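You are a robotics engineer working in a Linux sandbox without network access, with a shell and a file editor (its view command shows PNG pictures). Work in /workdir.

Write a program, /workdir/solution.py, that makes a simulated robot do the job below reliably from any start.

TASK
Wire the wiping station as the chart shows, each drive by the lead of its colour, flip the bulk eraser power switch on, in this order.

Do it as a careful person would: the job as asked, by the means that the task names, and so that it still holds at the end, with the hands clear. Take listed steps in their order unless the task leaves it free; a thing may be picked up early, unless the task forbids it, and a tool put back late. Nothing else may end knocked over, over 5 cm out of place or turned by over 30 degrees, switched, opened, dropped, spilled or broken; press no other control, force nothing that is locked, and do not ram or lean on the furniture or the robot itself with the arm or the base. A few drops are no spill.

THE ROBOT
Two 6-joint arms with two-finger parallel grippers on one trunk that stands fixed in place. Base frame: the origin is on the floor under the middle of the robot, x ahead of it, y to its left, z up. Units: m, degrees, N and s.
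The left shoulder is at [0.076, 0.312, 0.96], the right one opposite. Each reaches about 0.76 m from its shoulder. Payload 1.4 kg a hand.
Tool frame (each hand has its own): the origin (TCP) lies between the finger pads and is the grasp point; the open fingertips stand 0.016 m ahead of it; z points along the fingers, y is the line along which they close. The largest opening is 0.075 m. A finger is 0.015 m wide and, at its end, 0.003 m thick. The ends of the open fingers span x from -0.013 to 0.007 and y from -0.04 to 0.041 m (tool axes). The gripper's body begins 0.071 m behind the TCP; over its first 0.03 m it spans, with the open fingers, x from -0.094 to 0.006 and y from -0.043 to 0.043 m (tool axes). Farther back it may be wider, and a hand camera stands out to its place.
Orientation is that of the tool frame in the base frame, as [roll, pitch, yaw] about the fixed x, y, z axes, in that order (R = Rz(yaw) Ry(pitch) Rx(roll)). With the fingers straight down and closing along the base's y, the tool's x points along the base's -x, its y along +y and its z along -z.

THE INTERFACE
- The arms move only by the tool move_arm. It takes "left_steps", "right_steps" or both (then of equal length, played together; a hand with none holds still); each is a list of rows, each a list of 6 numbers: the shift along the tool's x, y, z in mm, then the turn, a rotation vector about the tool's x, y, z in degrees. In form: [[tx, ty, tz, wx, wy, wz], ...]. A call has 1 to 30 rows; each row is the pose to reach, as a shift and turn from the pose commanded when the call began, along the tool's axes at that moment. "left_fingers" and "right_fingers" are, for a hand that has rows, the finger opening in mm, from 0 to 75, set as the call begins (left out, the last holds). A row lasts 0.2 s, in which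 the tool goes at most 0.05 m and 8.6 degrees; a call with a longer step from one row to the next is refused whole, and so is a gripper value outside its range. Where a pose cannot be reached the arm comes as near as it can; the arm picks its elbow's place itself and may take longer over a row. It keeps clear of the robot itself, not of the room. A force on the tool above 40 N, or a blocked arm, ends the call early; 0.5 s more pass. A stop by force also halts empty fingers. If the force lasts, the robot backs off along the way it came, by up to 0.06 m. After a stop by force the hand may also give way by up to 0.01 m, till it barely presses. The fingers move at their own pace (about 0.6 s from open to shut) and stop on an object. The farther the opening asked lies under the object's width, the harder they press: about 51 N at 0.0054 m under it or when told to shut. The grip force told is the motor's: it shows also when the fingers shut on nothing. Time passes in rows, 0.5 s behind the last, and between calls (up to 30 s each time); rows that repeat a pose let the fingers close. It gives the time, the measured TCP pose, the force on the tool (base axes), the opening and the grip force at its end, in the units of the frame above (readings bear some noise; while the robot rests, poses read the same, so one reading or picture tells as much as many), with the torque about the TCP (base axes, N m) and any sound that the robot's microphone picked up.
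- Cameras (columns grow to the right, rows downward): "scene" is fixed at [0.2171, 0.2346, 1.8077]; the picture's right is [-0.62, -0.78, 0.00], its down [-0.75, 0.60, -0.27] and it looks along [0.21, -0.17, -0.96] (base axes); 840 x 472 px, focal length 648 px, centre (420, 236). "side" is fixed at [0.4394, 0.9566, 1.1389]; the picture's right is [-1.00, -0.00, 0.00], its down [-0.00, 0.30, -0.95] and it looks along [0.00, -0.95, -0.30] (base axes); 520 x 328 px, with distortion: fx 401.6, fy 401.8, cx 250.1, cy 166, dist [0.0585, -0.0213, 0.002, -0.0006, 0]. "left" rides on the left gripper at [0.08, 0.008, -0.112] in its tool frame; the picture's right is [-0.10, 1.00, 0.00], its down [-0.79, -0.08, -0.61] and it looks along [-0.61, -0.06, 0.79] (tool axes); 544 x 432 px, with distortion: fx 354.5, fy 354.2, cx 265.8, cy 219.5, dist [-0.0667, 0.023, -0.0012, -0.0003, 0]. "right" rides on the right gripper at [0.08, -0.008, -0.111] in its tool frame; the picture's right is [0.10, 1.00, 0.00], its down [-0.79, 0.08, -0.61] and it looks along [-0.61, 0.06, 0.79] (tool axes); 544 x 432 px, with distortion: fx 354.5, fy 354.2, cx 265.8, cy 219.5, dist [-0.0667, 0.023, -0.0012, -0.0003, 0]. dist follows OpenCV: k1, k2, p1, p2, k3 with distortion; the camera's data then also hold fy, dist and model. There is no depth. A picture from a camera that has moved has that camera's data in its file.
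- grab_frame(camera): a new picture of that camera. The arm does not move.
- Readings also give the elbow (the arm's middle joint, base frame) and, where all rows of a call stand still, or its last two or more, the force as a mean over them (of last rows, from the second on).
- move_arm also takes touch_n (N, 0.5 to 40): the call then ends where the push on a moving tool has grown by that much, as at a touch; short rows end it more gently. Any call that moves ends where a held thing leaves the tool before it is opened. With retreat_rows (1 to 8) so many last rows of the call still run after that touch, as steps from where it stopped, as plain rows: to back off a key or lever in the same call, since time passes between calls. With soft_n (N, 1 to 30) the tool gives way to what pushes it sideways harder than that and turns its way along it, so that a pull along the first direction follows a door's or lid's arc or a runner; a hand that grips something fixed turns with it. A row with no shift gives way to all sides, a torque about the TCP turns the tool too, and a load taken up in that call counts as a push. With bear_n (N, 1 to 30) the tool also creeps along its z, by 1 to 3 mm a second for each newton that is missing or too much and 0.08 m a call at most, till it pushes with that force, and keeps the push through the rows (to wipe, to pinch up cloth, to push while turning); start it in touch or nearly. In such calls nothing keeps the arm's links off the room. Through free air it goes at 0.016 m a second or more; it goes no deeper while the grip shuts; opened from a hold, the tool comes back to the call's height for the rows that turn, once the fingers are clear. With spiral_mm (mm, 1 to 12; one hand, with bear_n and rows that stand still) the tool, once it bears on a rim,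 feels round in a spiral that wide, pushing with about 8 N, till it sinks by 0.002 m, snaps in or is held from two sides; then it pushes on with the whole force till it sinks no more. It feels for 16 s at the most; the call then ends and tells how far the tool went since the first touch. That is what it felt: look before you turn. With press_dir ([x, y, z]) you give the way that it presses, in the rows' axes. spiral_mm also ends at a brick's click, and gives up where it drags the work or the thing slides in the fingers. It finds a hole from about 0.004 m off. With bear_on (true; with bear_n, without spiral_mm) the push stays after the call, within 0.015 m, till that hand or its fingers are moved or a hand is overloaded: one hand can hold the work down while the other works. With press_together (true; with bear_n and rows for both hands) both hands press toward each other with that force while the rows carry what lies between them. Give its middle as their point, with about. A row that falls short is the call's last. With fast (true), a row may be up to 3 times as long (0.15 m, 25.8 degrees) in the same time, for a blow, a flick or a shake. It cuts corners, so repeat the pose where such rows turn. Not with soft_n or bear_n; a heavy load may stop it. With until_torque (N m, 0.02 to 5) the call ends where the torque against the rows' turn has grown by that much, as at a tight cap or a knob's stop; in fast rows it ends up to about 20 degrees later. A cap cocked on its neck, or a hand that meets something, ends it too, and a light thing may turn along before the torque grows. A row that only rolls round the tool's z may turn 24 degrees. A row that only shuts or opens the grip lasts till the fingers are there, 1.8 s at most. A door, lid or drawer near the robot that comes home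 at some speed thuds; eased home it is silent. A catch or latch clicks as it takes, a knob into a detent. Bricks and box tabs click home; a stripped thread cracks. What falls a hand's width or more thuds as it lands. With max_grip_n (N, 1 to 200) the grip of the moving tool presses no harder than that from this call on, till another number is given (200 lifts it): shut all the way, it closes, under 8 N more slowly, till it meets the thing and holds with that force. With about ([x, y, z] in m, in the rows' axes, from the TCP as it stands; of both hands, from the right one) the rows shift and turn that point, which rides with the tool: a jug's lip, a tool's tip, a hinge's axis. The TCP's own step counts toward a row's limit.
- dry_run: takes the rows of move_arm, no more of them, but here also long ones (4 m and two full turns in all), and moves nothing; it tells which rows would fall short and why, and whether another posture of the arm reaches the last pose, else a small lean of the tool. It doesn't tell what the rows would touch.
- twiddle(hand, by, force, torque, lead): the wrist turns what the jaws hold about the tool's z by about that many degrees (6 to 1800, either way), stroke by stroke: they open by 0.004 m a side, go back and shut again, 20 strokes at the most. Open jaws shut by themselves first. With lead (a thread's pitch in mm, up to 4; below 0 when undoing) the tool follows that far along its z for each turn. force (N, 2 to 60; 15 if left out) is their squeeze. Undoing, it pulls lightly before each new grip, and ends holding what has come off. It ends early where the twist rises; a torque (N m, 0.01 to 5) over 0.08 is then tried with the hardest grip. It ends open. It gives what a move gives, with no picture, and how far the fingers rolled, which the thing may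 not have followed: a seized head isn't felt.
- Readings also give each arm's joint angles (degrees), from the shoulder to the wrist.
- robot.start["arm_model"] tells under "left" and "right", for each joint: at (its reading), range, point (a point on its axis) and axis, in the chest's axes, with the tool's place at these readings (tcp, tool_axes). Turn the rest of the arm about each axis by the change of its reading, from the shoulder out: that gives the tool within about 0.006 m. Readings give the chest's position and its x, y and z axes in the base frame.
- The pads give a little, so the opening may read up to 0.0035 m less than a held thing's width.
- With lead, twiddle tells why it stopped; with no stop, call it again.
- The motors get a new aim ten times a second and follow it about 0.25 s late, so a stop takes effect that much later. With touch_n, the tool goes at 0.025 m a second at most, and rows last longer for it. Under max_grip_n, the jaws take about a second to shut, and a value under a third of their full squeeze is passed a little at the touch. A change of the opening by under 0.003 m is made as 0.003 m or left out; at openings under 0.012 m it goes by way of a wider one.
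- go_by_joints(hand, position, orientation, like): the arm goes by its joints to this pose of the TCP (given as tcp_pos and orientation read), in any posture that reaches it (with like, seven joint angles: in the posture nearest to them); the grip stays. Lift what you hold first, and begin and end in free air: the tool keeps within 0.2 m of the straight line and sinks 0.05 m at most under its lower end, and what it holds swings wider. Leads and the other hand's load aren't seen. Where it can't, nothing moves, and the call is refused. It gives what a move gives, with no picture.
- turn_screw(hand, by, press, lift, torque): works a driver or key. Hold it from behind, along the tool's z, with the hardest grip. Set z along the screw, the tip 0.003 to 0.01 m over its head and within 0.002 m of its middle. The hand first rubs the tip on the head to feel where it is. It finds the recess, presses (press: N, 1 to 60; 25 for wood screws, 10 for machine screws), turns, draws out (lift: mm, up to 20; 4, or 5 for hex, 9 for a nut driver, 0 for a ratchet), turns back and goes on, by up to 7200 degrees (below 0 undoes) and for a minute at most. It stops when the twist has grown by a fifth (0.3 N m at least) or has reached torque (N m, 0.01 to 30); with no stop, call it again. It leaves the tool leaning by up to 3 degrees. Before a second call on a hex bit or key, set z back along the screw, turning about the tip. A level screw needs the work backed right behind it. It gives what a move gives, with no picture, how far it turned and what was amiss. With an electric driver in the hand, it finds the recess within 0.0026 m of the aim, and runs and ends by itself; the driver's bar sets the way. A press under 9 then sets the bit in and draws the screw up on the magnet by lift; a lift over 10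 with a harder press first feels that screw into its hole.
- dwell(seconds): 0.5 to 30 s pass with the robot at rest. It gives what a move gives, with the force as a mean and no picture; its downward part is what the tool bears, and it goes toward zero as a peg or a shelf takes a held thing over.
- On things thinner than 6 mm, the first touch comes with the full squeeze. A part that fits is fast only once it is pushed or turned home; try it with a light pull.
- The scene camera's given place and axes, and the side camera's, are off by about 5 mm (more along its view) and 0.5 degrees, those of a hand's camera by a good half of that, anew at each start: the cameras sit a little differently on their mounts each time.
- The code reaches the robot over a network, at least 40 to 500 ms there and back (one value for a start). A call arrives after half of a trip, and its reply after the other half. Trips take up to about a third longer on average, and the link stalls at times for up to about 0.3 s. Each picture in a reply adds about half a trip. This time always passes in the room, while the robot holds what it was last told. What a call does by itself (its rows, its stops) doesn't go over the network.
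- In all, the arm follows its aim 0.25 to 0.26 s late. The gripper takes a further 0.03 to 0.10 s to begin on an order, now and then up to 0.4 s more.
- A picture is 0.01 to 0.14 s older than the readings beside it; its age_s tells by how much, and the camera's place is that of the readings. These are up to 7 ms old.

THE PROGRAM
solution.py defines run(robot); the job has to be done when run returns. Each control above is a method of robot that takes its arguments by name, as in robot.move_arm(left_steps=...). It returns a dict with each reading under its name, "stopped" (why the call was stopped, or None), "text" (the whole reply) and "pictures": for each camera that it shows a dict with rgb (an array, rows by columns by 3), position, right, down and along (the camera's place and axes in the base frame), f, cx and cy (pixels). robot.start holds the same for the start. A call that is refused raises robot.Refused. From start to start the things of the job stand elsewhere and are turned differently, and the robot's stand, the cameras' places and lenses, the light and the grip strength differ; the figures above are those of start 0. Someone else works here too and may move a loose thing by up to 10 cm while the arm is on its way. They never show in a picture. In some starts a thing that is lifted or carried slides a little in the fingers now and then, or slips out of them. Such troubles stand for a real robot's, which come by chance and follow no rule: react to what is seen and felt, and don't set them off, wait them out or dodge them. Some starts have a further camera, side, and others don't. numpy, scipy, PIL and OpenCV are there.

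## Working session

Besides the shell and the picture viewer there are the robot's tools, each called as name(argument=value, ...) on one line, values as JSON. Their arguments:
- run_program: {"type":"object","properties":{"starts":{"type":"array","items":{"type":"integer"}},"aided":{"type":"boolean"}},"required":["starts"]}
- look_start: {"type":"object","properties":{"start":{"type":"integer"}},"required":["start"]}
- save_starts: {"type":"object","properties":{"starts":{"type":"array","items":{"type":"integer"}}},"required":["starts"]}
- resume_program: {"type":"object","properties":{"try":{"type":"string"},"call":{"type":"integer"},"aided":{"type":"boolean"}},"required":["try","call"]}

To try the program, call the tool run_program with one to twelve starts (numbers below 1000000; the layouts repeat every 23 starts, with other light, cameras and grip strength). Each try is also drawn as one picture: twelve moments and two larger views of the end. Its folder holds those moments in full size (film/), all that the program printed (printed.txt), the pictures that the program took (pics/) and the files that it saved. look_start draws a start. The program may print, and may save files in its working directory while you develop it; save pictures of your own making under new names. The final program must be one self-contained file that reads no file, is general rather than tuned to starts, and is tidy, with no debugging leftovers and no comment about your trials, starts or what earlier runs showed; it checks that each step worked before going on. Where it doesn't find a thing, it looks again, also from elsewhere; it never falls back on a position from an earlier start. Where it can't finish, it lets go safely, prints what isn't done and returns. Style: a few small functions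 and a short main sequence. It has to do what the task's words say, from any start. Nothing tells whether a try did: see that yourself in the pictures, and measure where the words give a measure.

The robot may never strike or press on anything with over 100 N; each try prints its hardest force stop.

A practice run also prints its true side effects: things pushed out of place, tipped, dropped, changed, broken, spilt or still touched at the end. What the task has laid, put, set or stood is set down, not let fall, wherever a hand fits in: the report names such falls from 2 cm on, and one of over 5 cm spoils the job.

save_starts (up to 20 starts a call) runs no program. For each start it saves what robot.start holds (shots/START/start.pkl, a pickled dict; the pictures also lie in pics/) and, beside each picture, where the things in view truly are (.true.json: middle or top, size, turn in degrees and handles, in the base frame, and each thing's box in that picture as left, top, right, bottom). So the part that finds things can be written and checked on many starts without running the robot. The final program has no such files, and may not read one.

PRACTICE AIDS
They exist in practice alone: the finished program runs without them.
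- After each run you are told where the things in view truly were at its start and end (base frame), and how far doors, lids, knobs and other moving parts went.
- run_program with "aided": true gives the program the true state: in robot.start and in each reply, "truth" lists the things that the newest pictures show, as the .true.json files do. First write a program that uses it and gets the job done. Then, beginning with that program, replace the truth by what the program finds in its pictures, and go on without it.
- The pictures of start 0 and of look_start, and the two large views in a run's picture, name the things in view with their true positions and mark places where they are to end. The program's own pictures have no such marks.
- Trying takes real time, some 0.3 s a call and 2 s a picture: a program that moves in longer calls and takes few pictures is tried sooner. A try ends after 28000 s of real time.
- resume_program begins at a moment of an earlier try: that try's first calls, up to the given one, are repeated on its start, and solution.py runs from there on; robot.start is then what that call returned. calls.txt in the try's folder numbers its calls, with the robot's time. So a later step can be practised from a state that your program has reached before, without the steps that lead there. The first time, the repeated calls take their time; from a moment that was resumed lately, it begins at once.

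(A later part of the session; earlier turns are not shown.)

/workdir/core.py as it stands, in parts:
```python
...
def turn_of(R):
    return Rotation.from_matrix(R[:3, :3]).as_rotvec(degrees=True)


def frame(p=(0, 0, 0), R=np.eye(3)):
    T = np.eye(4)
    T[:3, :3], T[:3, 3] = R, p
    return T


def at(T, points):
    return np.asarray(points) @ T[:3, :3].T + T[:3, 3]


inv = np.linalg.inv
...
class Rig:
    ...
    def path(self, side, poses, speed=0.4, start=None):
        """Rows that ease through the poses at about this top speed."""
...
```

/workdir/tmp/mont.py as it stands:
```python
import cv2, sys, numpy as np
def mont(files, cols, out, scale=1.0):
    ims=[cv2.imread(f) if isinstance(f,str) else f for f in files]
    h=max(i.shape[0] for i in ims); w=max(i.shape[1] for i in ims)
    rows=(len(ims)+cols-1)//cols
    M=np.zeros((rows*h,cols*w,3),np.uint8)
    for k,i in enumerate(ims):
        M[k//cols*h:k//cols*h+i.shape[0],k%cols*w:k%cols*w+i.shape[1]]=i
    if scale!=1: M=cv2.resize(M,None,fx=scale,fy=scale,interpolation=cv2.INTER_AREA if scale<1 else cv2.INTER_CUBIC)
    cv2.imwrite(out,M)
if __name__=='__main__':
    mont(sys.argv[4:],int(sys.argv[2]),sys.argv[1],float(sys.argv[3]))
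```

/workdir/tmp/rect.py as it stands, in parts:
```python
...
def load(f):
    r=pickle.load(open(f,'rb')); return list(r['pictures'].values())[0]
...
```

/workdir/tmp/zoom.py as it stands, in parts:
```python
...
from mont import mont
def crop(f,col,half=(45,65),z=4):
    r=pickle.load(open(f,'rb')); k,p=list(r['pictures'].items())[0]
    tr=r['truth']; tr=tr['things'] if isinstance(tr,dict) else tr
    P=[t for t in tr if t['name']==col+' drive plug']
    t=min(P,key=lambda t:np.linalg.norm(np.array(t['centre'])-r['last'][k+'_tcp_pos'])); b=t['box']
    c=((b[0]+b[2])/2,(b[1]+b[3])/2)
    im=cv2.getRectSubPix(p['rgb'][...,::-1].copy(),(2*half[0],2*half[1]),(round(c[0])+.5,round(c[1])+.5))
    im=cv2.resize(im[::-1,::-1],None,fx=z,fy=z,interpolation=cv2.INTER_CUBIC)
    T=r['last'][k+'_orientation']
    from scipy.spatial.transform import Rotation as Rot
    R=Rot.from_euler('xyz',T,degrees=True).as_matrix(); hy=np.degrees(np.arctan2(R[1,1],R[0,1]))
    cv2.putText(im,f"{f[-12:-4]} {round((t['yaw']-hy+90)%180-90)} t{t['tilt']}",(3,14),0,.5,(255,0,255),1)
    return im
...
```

View /workdir/tmp/a.png

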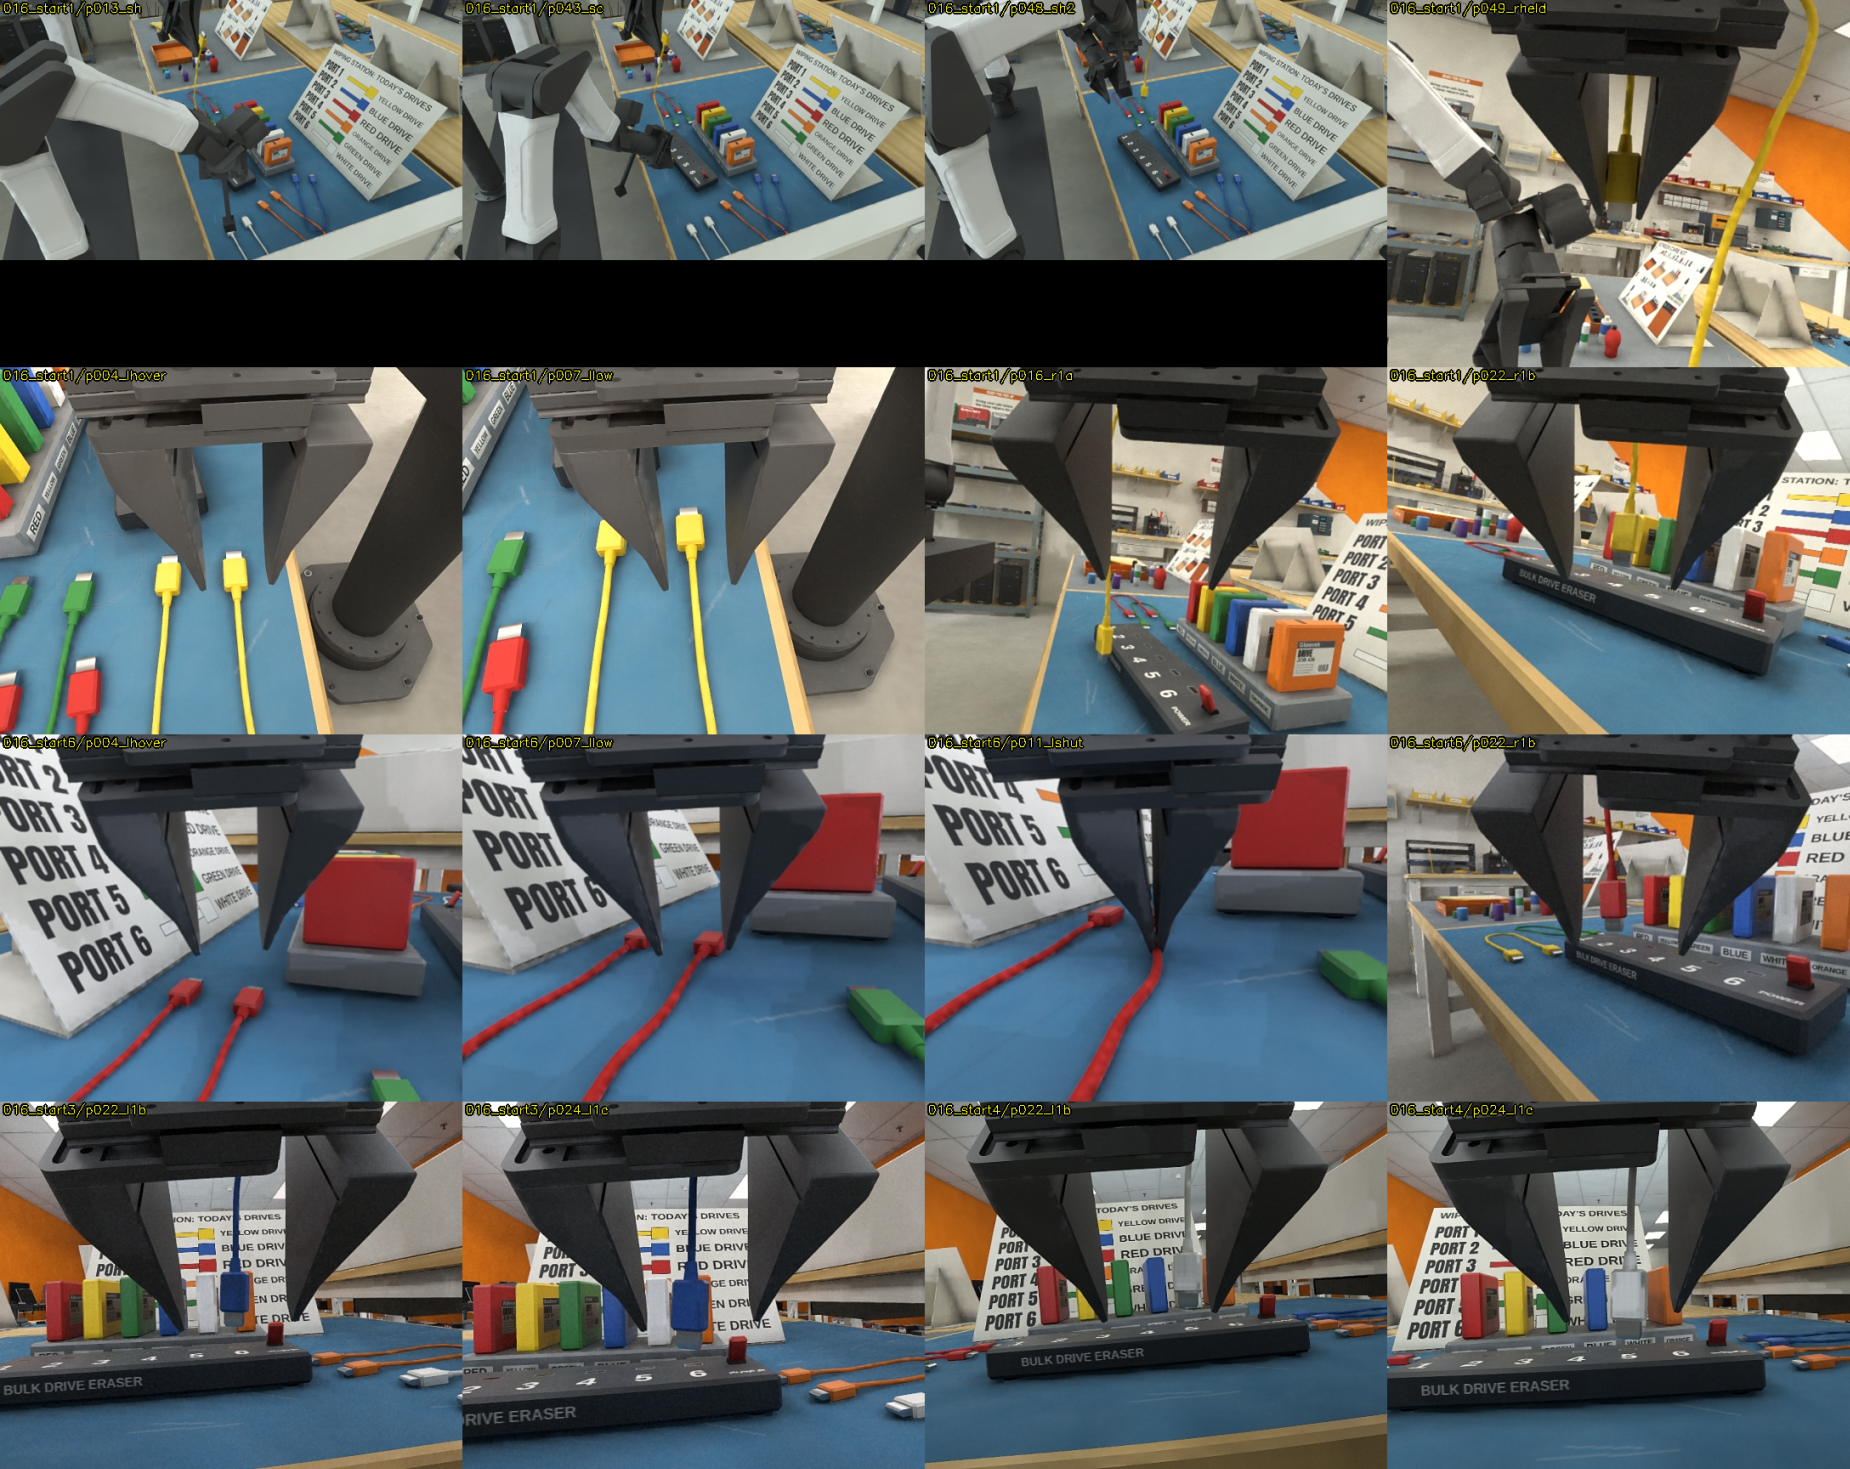

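```bash
cd /workdir && python3 - <<'E'
s=open('tmp/zoom.py').read()
s=s.replace("; b=t['box']\n    c=((b[0]+b[2])/2,(b[1]+b[3])/2)","\n    q=np.array([p['right'],p['down'],p['along']])@(np.array(t['centre'])-p['position']); c=q[:2]/q[2]*p['f']+[p['cx'],p['cy']]").replace("half=(45,65)","half=(60,70)")
open('tmp/zoom.py','w').write(s)
E
python3 tmp/zoom.py && python3 - <<'E'
import pickle,glob
r=pickle.load(open(glob.glob('/workdir/runs/016_start3/p024*')[0],'rb')); print([t for t in r['truth'] if 'blue' in t['name']] if isinstance(r['truth'],list) else r['truth'])
p=r['pictures']['left']; print({k:v for k,v in p.items() if k!='rgb'})
E
```

```text
[{'name': 'blue drive lead', 'centre': [0.371, -0.025, 0.998], 'corners': [[0.392, 0.038, 1.128], [0.392, 0.038, 1.128], [0.357, -0.054, 1.003], [0.357, -0.054, 0.998]], 'top_z': 1.128}, {'name': 'blue drive plug', 'centre': [0.397, 0.057, 1.13], 'size': [0.017, 0.01, 0.043], 'yaw': 12.0, 'tilt': 97, 'foot_top_z': [1.118, 1.142]}, {'name': 'blue drive plug', 'centre': [0.378, -0.017, 0.819], 'size': [0.017, 0.01, 0.043], 'yaw': -118.0, 'tilt': 4, 'foot_top_z': [0.796, 0.841]}]
{'position': array([0.23  , 0.0071, 0.8212]), 'right': array([0.1626, 0.9832, 0.0833]), 'down': array([-0.0242, -0.0804,  0.9965]), 'along': array([ 0.9864, -0.164 ,  0.0107]), 'f': 354.5, 'cx': 265.8, 'cy': 219.5, 'fy': 354.2, 'dist': array([-0.0667,  0.023 , -0.0012, -0.0003,  0.    ]), 'model': 'radial', 'age_s': 0.022}
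```

View /workdir/tmp/a.png

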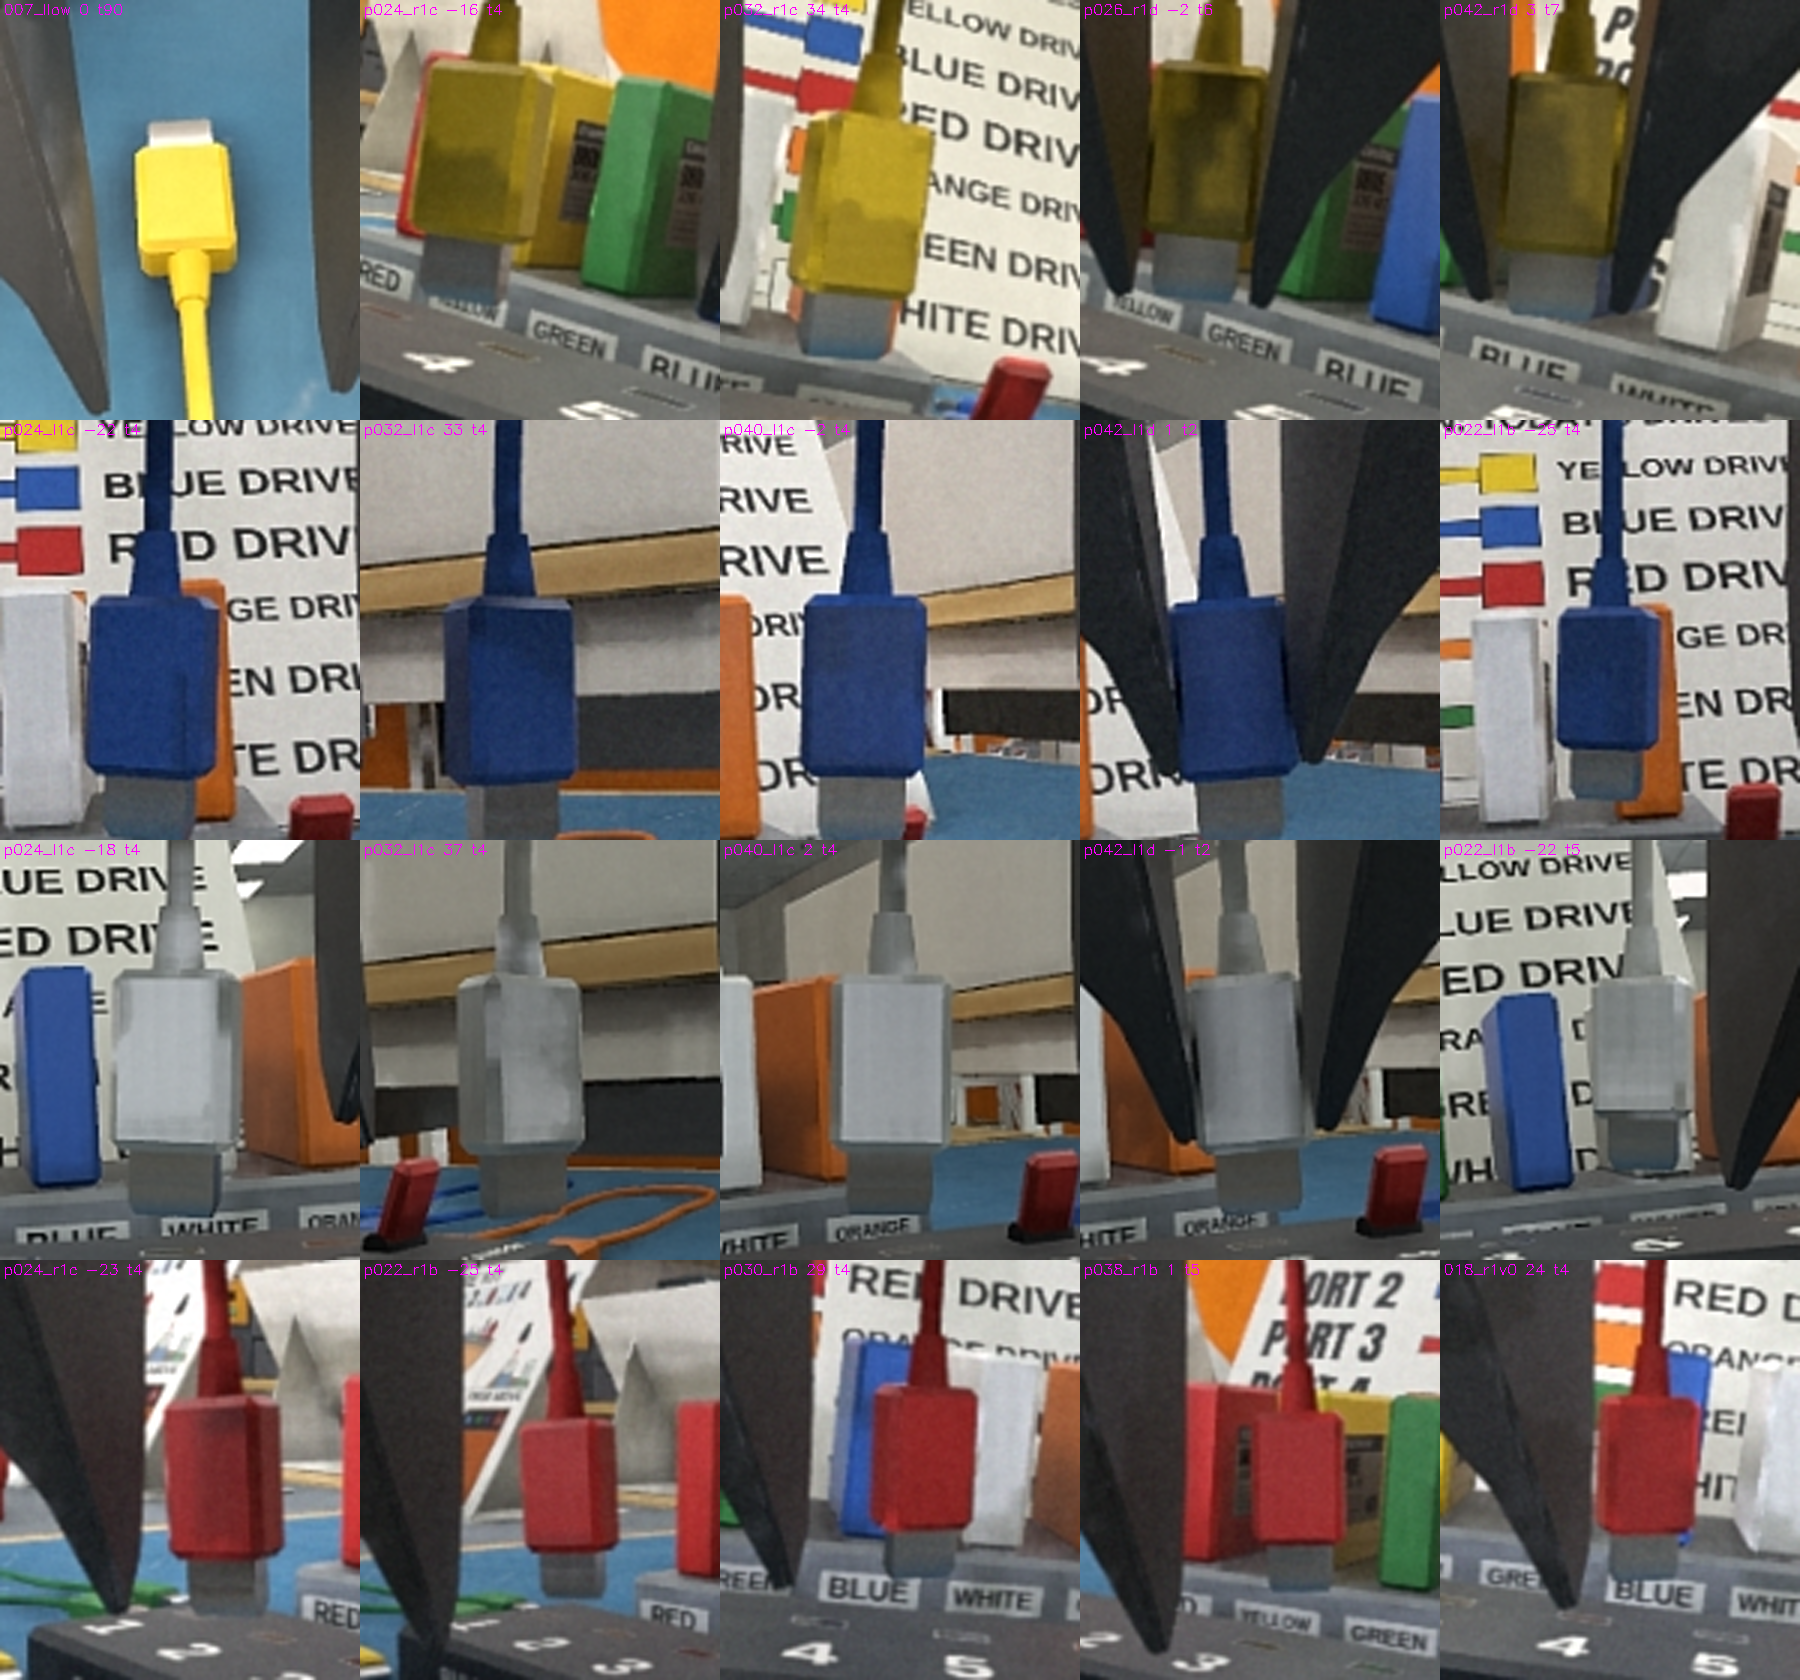

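```bash
cd /workdir && python3 - <<'E'
import pickle,cv2,numpy as np,sys
sys.path.insert(0,'tmp')
from mont import mont
from core import *
np.set_printoptions(precision=4,suppress=True,linewidth=170)
L=[]
for s in range(0,23):
    st=pickle.load(open(f'shots/{s}/start.pkl','rb'))
    for h in ('left','right'):
        p=st['pictures'][h]; T=frame(st[h+'_tcp_pos'],Rotation.from_euler('xyz',st[h+'_orientation'],degrees=True).as_matrix())
        C=frame(p['position'],np.array([p['right'],p['down'],p['along']]).T); M=inv(T)@C
        if h=='left' and s<8: print(s,p['f'],p['cx'],p['cy'],p['dist'],M[:3,3],turn_of(M),st['chest position'],st['left_tcp_pos'],st['right_tcp_pos'])
        if s<8:
            im=p['rgb'][...,::-1].copy()
            for y in (-.0375,.0375):
                q=at(inv(M),[0.007,y,0.016]); u=q[:2]/q[2]*p['f']+[p['cx'],p['cy']]; cv2.circle(im,tuple(u.round().astype(int)),2,(0,0,255),-1)
            L.append(im)
mont(L,4,'tmp/a.png',0.8)
E
```

```text
0 354.5 265.8 219.5 [-0.0667  0.023  -0.0012 -0.0003  0.    ] [ 0.0802  0.0078 -0.1112] [-28.3557 -31.4728  91.7613] [0.0, 0.0, 0.96] [0.2482, 0.48, 1.0008] [0.2543, -0.0953, 1.0038]
1 354.5 265.8 219.5 [-0.0667  0.023  -0.0012 -0.0003  0.    ] [ 0.0794  0.0076 -0.1115] [-28.3885 -31.3697  91.7127] [0.0, 0.0, 0.9599] [0.3272, 0.2188, 1.003] [0.2604, -0.0863, 1.0033]
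2 354.5 265.8 219.5 [-0.0667  0.023  -0.0012 -0.0003  0.    ] [ 0.0806  0.0081 -0.1117] [-28.5075 -31.358   91.7585] [0.0, 0.0, 0.96] [0.2513, 0.4716, 1.0008] [0.2633, -0.5761, 1.0083]
3 354.5 265.8 219.5 [-0.0667  0.023  -0.0012 -0.0003  0.    ] [ 0.0801  0.008  -0.1114] [-28.4476 -31.4017  91.7452] [-0.0, -0.0, 0.96] [0.242, 0.4874, 1.0028] [0.2541, -0.0965, 1.0031]
4 354.5 265.8 219.5 [-0.0667  0.023  -0.0012 -0.0003  0.    ] [ 0.0797  0.0076 -0.1115] [-28.3043 -31.3738  91.8171] [0.0001, 0.0002, 0.9601] [0.246, 0.4834, 1.0002] [0.263, -0.0652, 1.0035]
5 354.5 265.8 219.5 [-0.0667  0.023  -0.0012 -0.0003  0.    ] [ 0.0802  0.0075 -0.1115] [-28.3071 -31.3092  91.7716] [-0.0, 0.0001, 0.96] [0.3249, 0.2255, 1.0035] [0.2556, -0.0925, 1.003]
6 354.5 265.8 219.5 [-0.0667  0.023  -0.0012 -0.0003  0.    ] [ 0.0802  0.0083 -0.1116] [-28.5062 -31.4205  91.7921] [0.0, -0.0002, 0.9598] [0.2787, 0.1833, 1.0027] [0.3083, -0.1227, 1.0035]
7 354.5 265.8 219.5 [-0.0667  0.023  -0.0012 -0.0003  0.    ] [ 0.0806  0.0073 -0.1114] [-28.3754 -31.458   91.7471] [-0.0, 0.0, 0.9601] [0.285, 0.1757, 1.0028] [0.2542, -0.0946, 1.0036]
```

View /workdir/tmp/a.png

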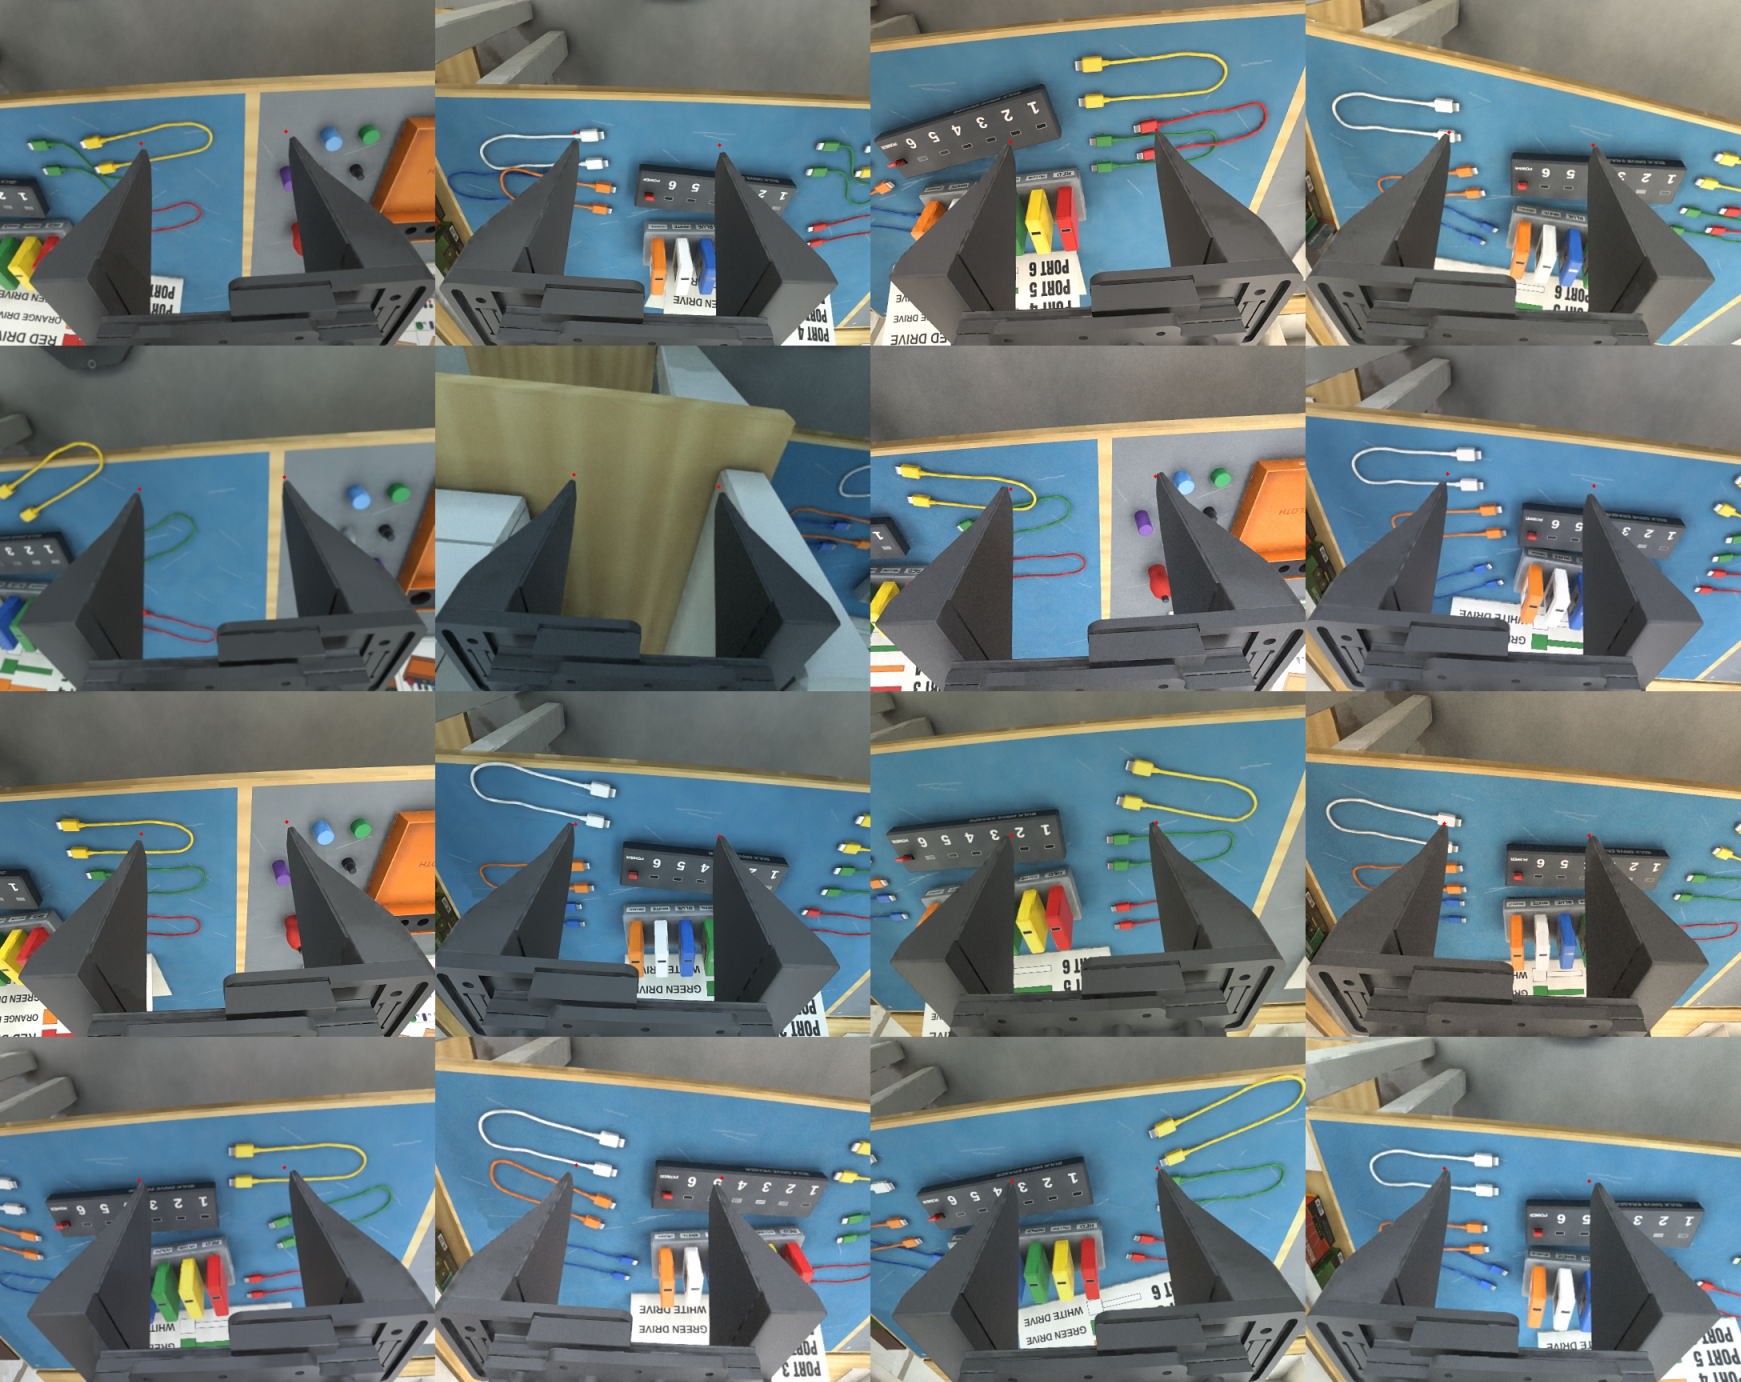

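```bash
cd /workdir && ls && cat core.py
```

```text
__pycache__
core.py
dev.py
dev2.py
dev3.py
devx.py
kin.py
pics
runs
shots
solution.py
start0
tmp
import numpy as np
import cv2
from scipy.spatial.transform import Rotation

SIDES = ("left", "right")
SIGN = {"left": 1, "right": -1}
OTHER = {"left": "right", "right": "left"}
TABLE = 0.74


def rot(*degrees):
    return Rotation.from_rotvec(np.ravel(degrees), degrees=True).as_matrix()


def turn_of(R):
    return Rotation.from_matrix(R[:3, :3]).as_rotvec(degrees=True)


def frame(p=(0, 0, 0), R=np.eye(3)):
    T = np.eye(4)
    T[:3, :3], T[:3, 3] = R, p
    return T


def at(T, points):
    return np.asarray(points) @ T[:3, :3].T + T[:3, 3]


inv = np.linalg.inv
norm = np.linalg.norm
DOWN = np.diag([-1.0, 1, -1])


def tool(p, yaw, lean):
    """Tool pose with the fingers leaning from straight down toward the heading yaw."""
    return frame(p, rot(0, 0, yaw) @ rot(0, -lean, 0) @ DOWN)


WRIST = np.array([-0.044, 0, -0.1663])
UPPER, FORE, NECK = 0.264, np.array([0.245, 0, 0.06]), 0.074
BEND = np.degrees(np.arctan2(FORE[2], FORE[0]))
LOW = np.array([-140, -88, BEND, -88, -88, -118])
HIGH = np.array([140, 118, 175, 88, 88, 118])
STIFFNESS = np.array([80, 80, 80, 10, 10, 10])
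STICTION = np.array([0.45, 1.1, -1.0, 1.1, 0.9, 1.2])


def base(side):
    return np.array([0.06, 0.3 * SIGN[side], 0.96])


def forward(side, q):
    fore, neck = q[1] + q[2] - 90, q[1] + q[2] + q[3] - 180
    wrist = [0.02, 0, 0] + rot(0, q[1], 0)[:, 2] * UPPER + rot(0, fore, 0) @ FORE - rot(0, neck, 0)[:, 2] * NECK
    R = Rotation.from_euler("ZYX", [q[0], neck, q[4]], degrees=True).as_matrix() @ rot(0, 0, q[5]) @ DOWN
    return frame(base(side) + rot(0, 0, q[0]) @ wrist - R @ WRIST, R)


def joints(side, T):
    """Joint angles for a tool pose; NaN where it is too far away."""
    wrist = at(T, WRIST) - base(side)
    pan = np.degrees(np.arctan2(wrist[1], wrist[0]))
    neck, roll, spin = Rotation.from_matrix(rot(0, 0, -pan) @ T[:3, :3] @ DOWN).as_euler("YXZ")
    out, up = np.hypot(*wrist[:2]) - 0.02 + NECK * np.sin(neck), wrist[2] + NECK * np.cos(neck)
    fore = norm(FORE)
    cos = (out ** 2 + up ** 2 - UPPER ** 2 - fore ** 2) / (2 * UPPER * fore)
    elbow = np.arccos(cos) if abs(cos) <= 1 else np.nan
    lift = np.arctan2(out, up) - np.arctan2(fore * np.sin(elbow), UPPER + fore * cos)
    return np.r_[pan, np.degrees([lift, elbow, neck - lift - elbow, roll, spin]) + [0, BEND, 180 - BEND, 0, 0]]


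def slack(side, T):
    """Degrees left to the nearest joint limit."""
    q = joints(side, T)
    return np.nan_to_num(np.minimum(q - LOW, HIGH - q).min(), nan=-90)


def pushing(side, T, point, force):
    """Joint aims with which the soft arm stays at T and exerts force at a point of the tool."""
    q = joints(side, T)
    lever = [(at(forward(side, q + 0.01 * e), point) - at(T, point)) / np.radians(0.01) for e in np.eye(6)]
    return q + np.degrees(np.array(lever) @ force / STIFFNESS)


class Rig:
    """The robot, with the joint angles that each arm was last told."""

    def __init__(self, robot):
        self.robot, self.state, self.aim, self.heard = robot, robot.start, {}, ""
        for side in SIDES:
            self.anchor(side)

    def pose(self, side):
        R = Rotation.from_euler("xyz", self.state[side + "_orientation"], degrees=True).as_matrix()
        return frame(self.state[side + "_tcp_pos"], R)

    def aimed(self, side):
        return forward(side, self.aim[side])

    def width(self, side):
        return self.state[side + "_grip_width"]

    def anchor(self, side):
        self.aim[side] = joints(side, self.pose(side))
        self.state = self.robot.go_by_joints(hand=side, position=self.state[side + "_tcp_pos"],
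                                             orientation=self.state[side + "_orientation"])

    def play(self, paths, fingers=None):
        """Runs rows of joint angles for one or both arms; False if the robot stopped early."""
        count = max(map(len, paths.values()))
        self.heard = ""
        for first in range(0, count, 30):
            call = {side + "_fingers": mm for side, mm in (fingers or {}).items() if first == 0}
            for side, path in paths.items():
                part = (list(path) + [path[-1]] * count)[first:min(first + 30, count)]
                steps = [inv(self.aimed(side)) @ forward(side, q) for q in part]
                call[side + "_steps"] = [np.r_[S[:3, 3] * 1000, turn_of(S)].tolist() for S in steps]
                self.aim[side] = part[-1]
            self.state = self.robot.move_arm(fast=True, **call)
            self.heard += str(self.state.get("heard") or "")
            if self.state["stopped"]:
                for side in paths:
                    self.anchor(side)
                return False
        return True

    def path(self, side, poses, speed=0.4, start=None):
        """Rows that ease through the poses at about this top speed."""
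        knots = np.array([self.aim[side] if start is None else start] + [joints(side, T) for T in poses])
        fine = np.concatenate([np.linspace(a, b, 12, endpoint=False) for a, b in zip(knots, knots[1:])] + [knots[-1:]])
        places = [forward(side, q) for q in fine]
        steps = [max(norm(a[:3, 3] - b[:3, 3]), norm(turn_of(inv(a) @ b)) * 0.0055, 1e-6)
                 for a, b in zip(places, places[1:])]
        way = np.r_[0, np.cumsum(steps)]
        count = int(np.ceil(way[-1] / (0.2 * speed) * 1.3))
        t = np.arange(1, count + 1) / count
        done = (t - 0.3 * np.sin(2 * np.pi * t) / (2 * np.pi)) * way[-1]
        return list(np.array([np.interp(done, way, q) for q in fine.T]).T)

    def move(self, side, *poses, speed=0.4, fingers=None, settle=False):
        rows = self.path(side, poses, speed)
        if settle:
            rows += shake(rows[-1])
        return self.play({side: rows}, None if fingers is None else {side: fingers})

    def grip(self, side, mm):
        self.play({side: [self.aim[side]]}, {side: mm})
        return self.width(side)


def shake(q):
    """A dying shake about q, which frees the joints from their stiction."""
    return [q + a * STICTION for a in (1.4, 1.4, -1.2, -1.2, 1.0, 1.0, -0.8, -0.8, 0.6, 0.6, 0)]
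```

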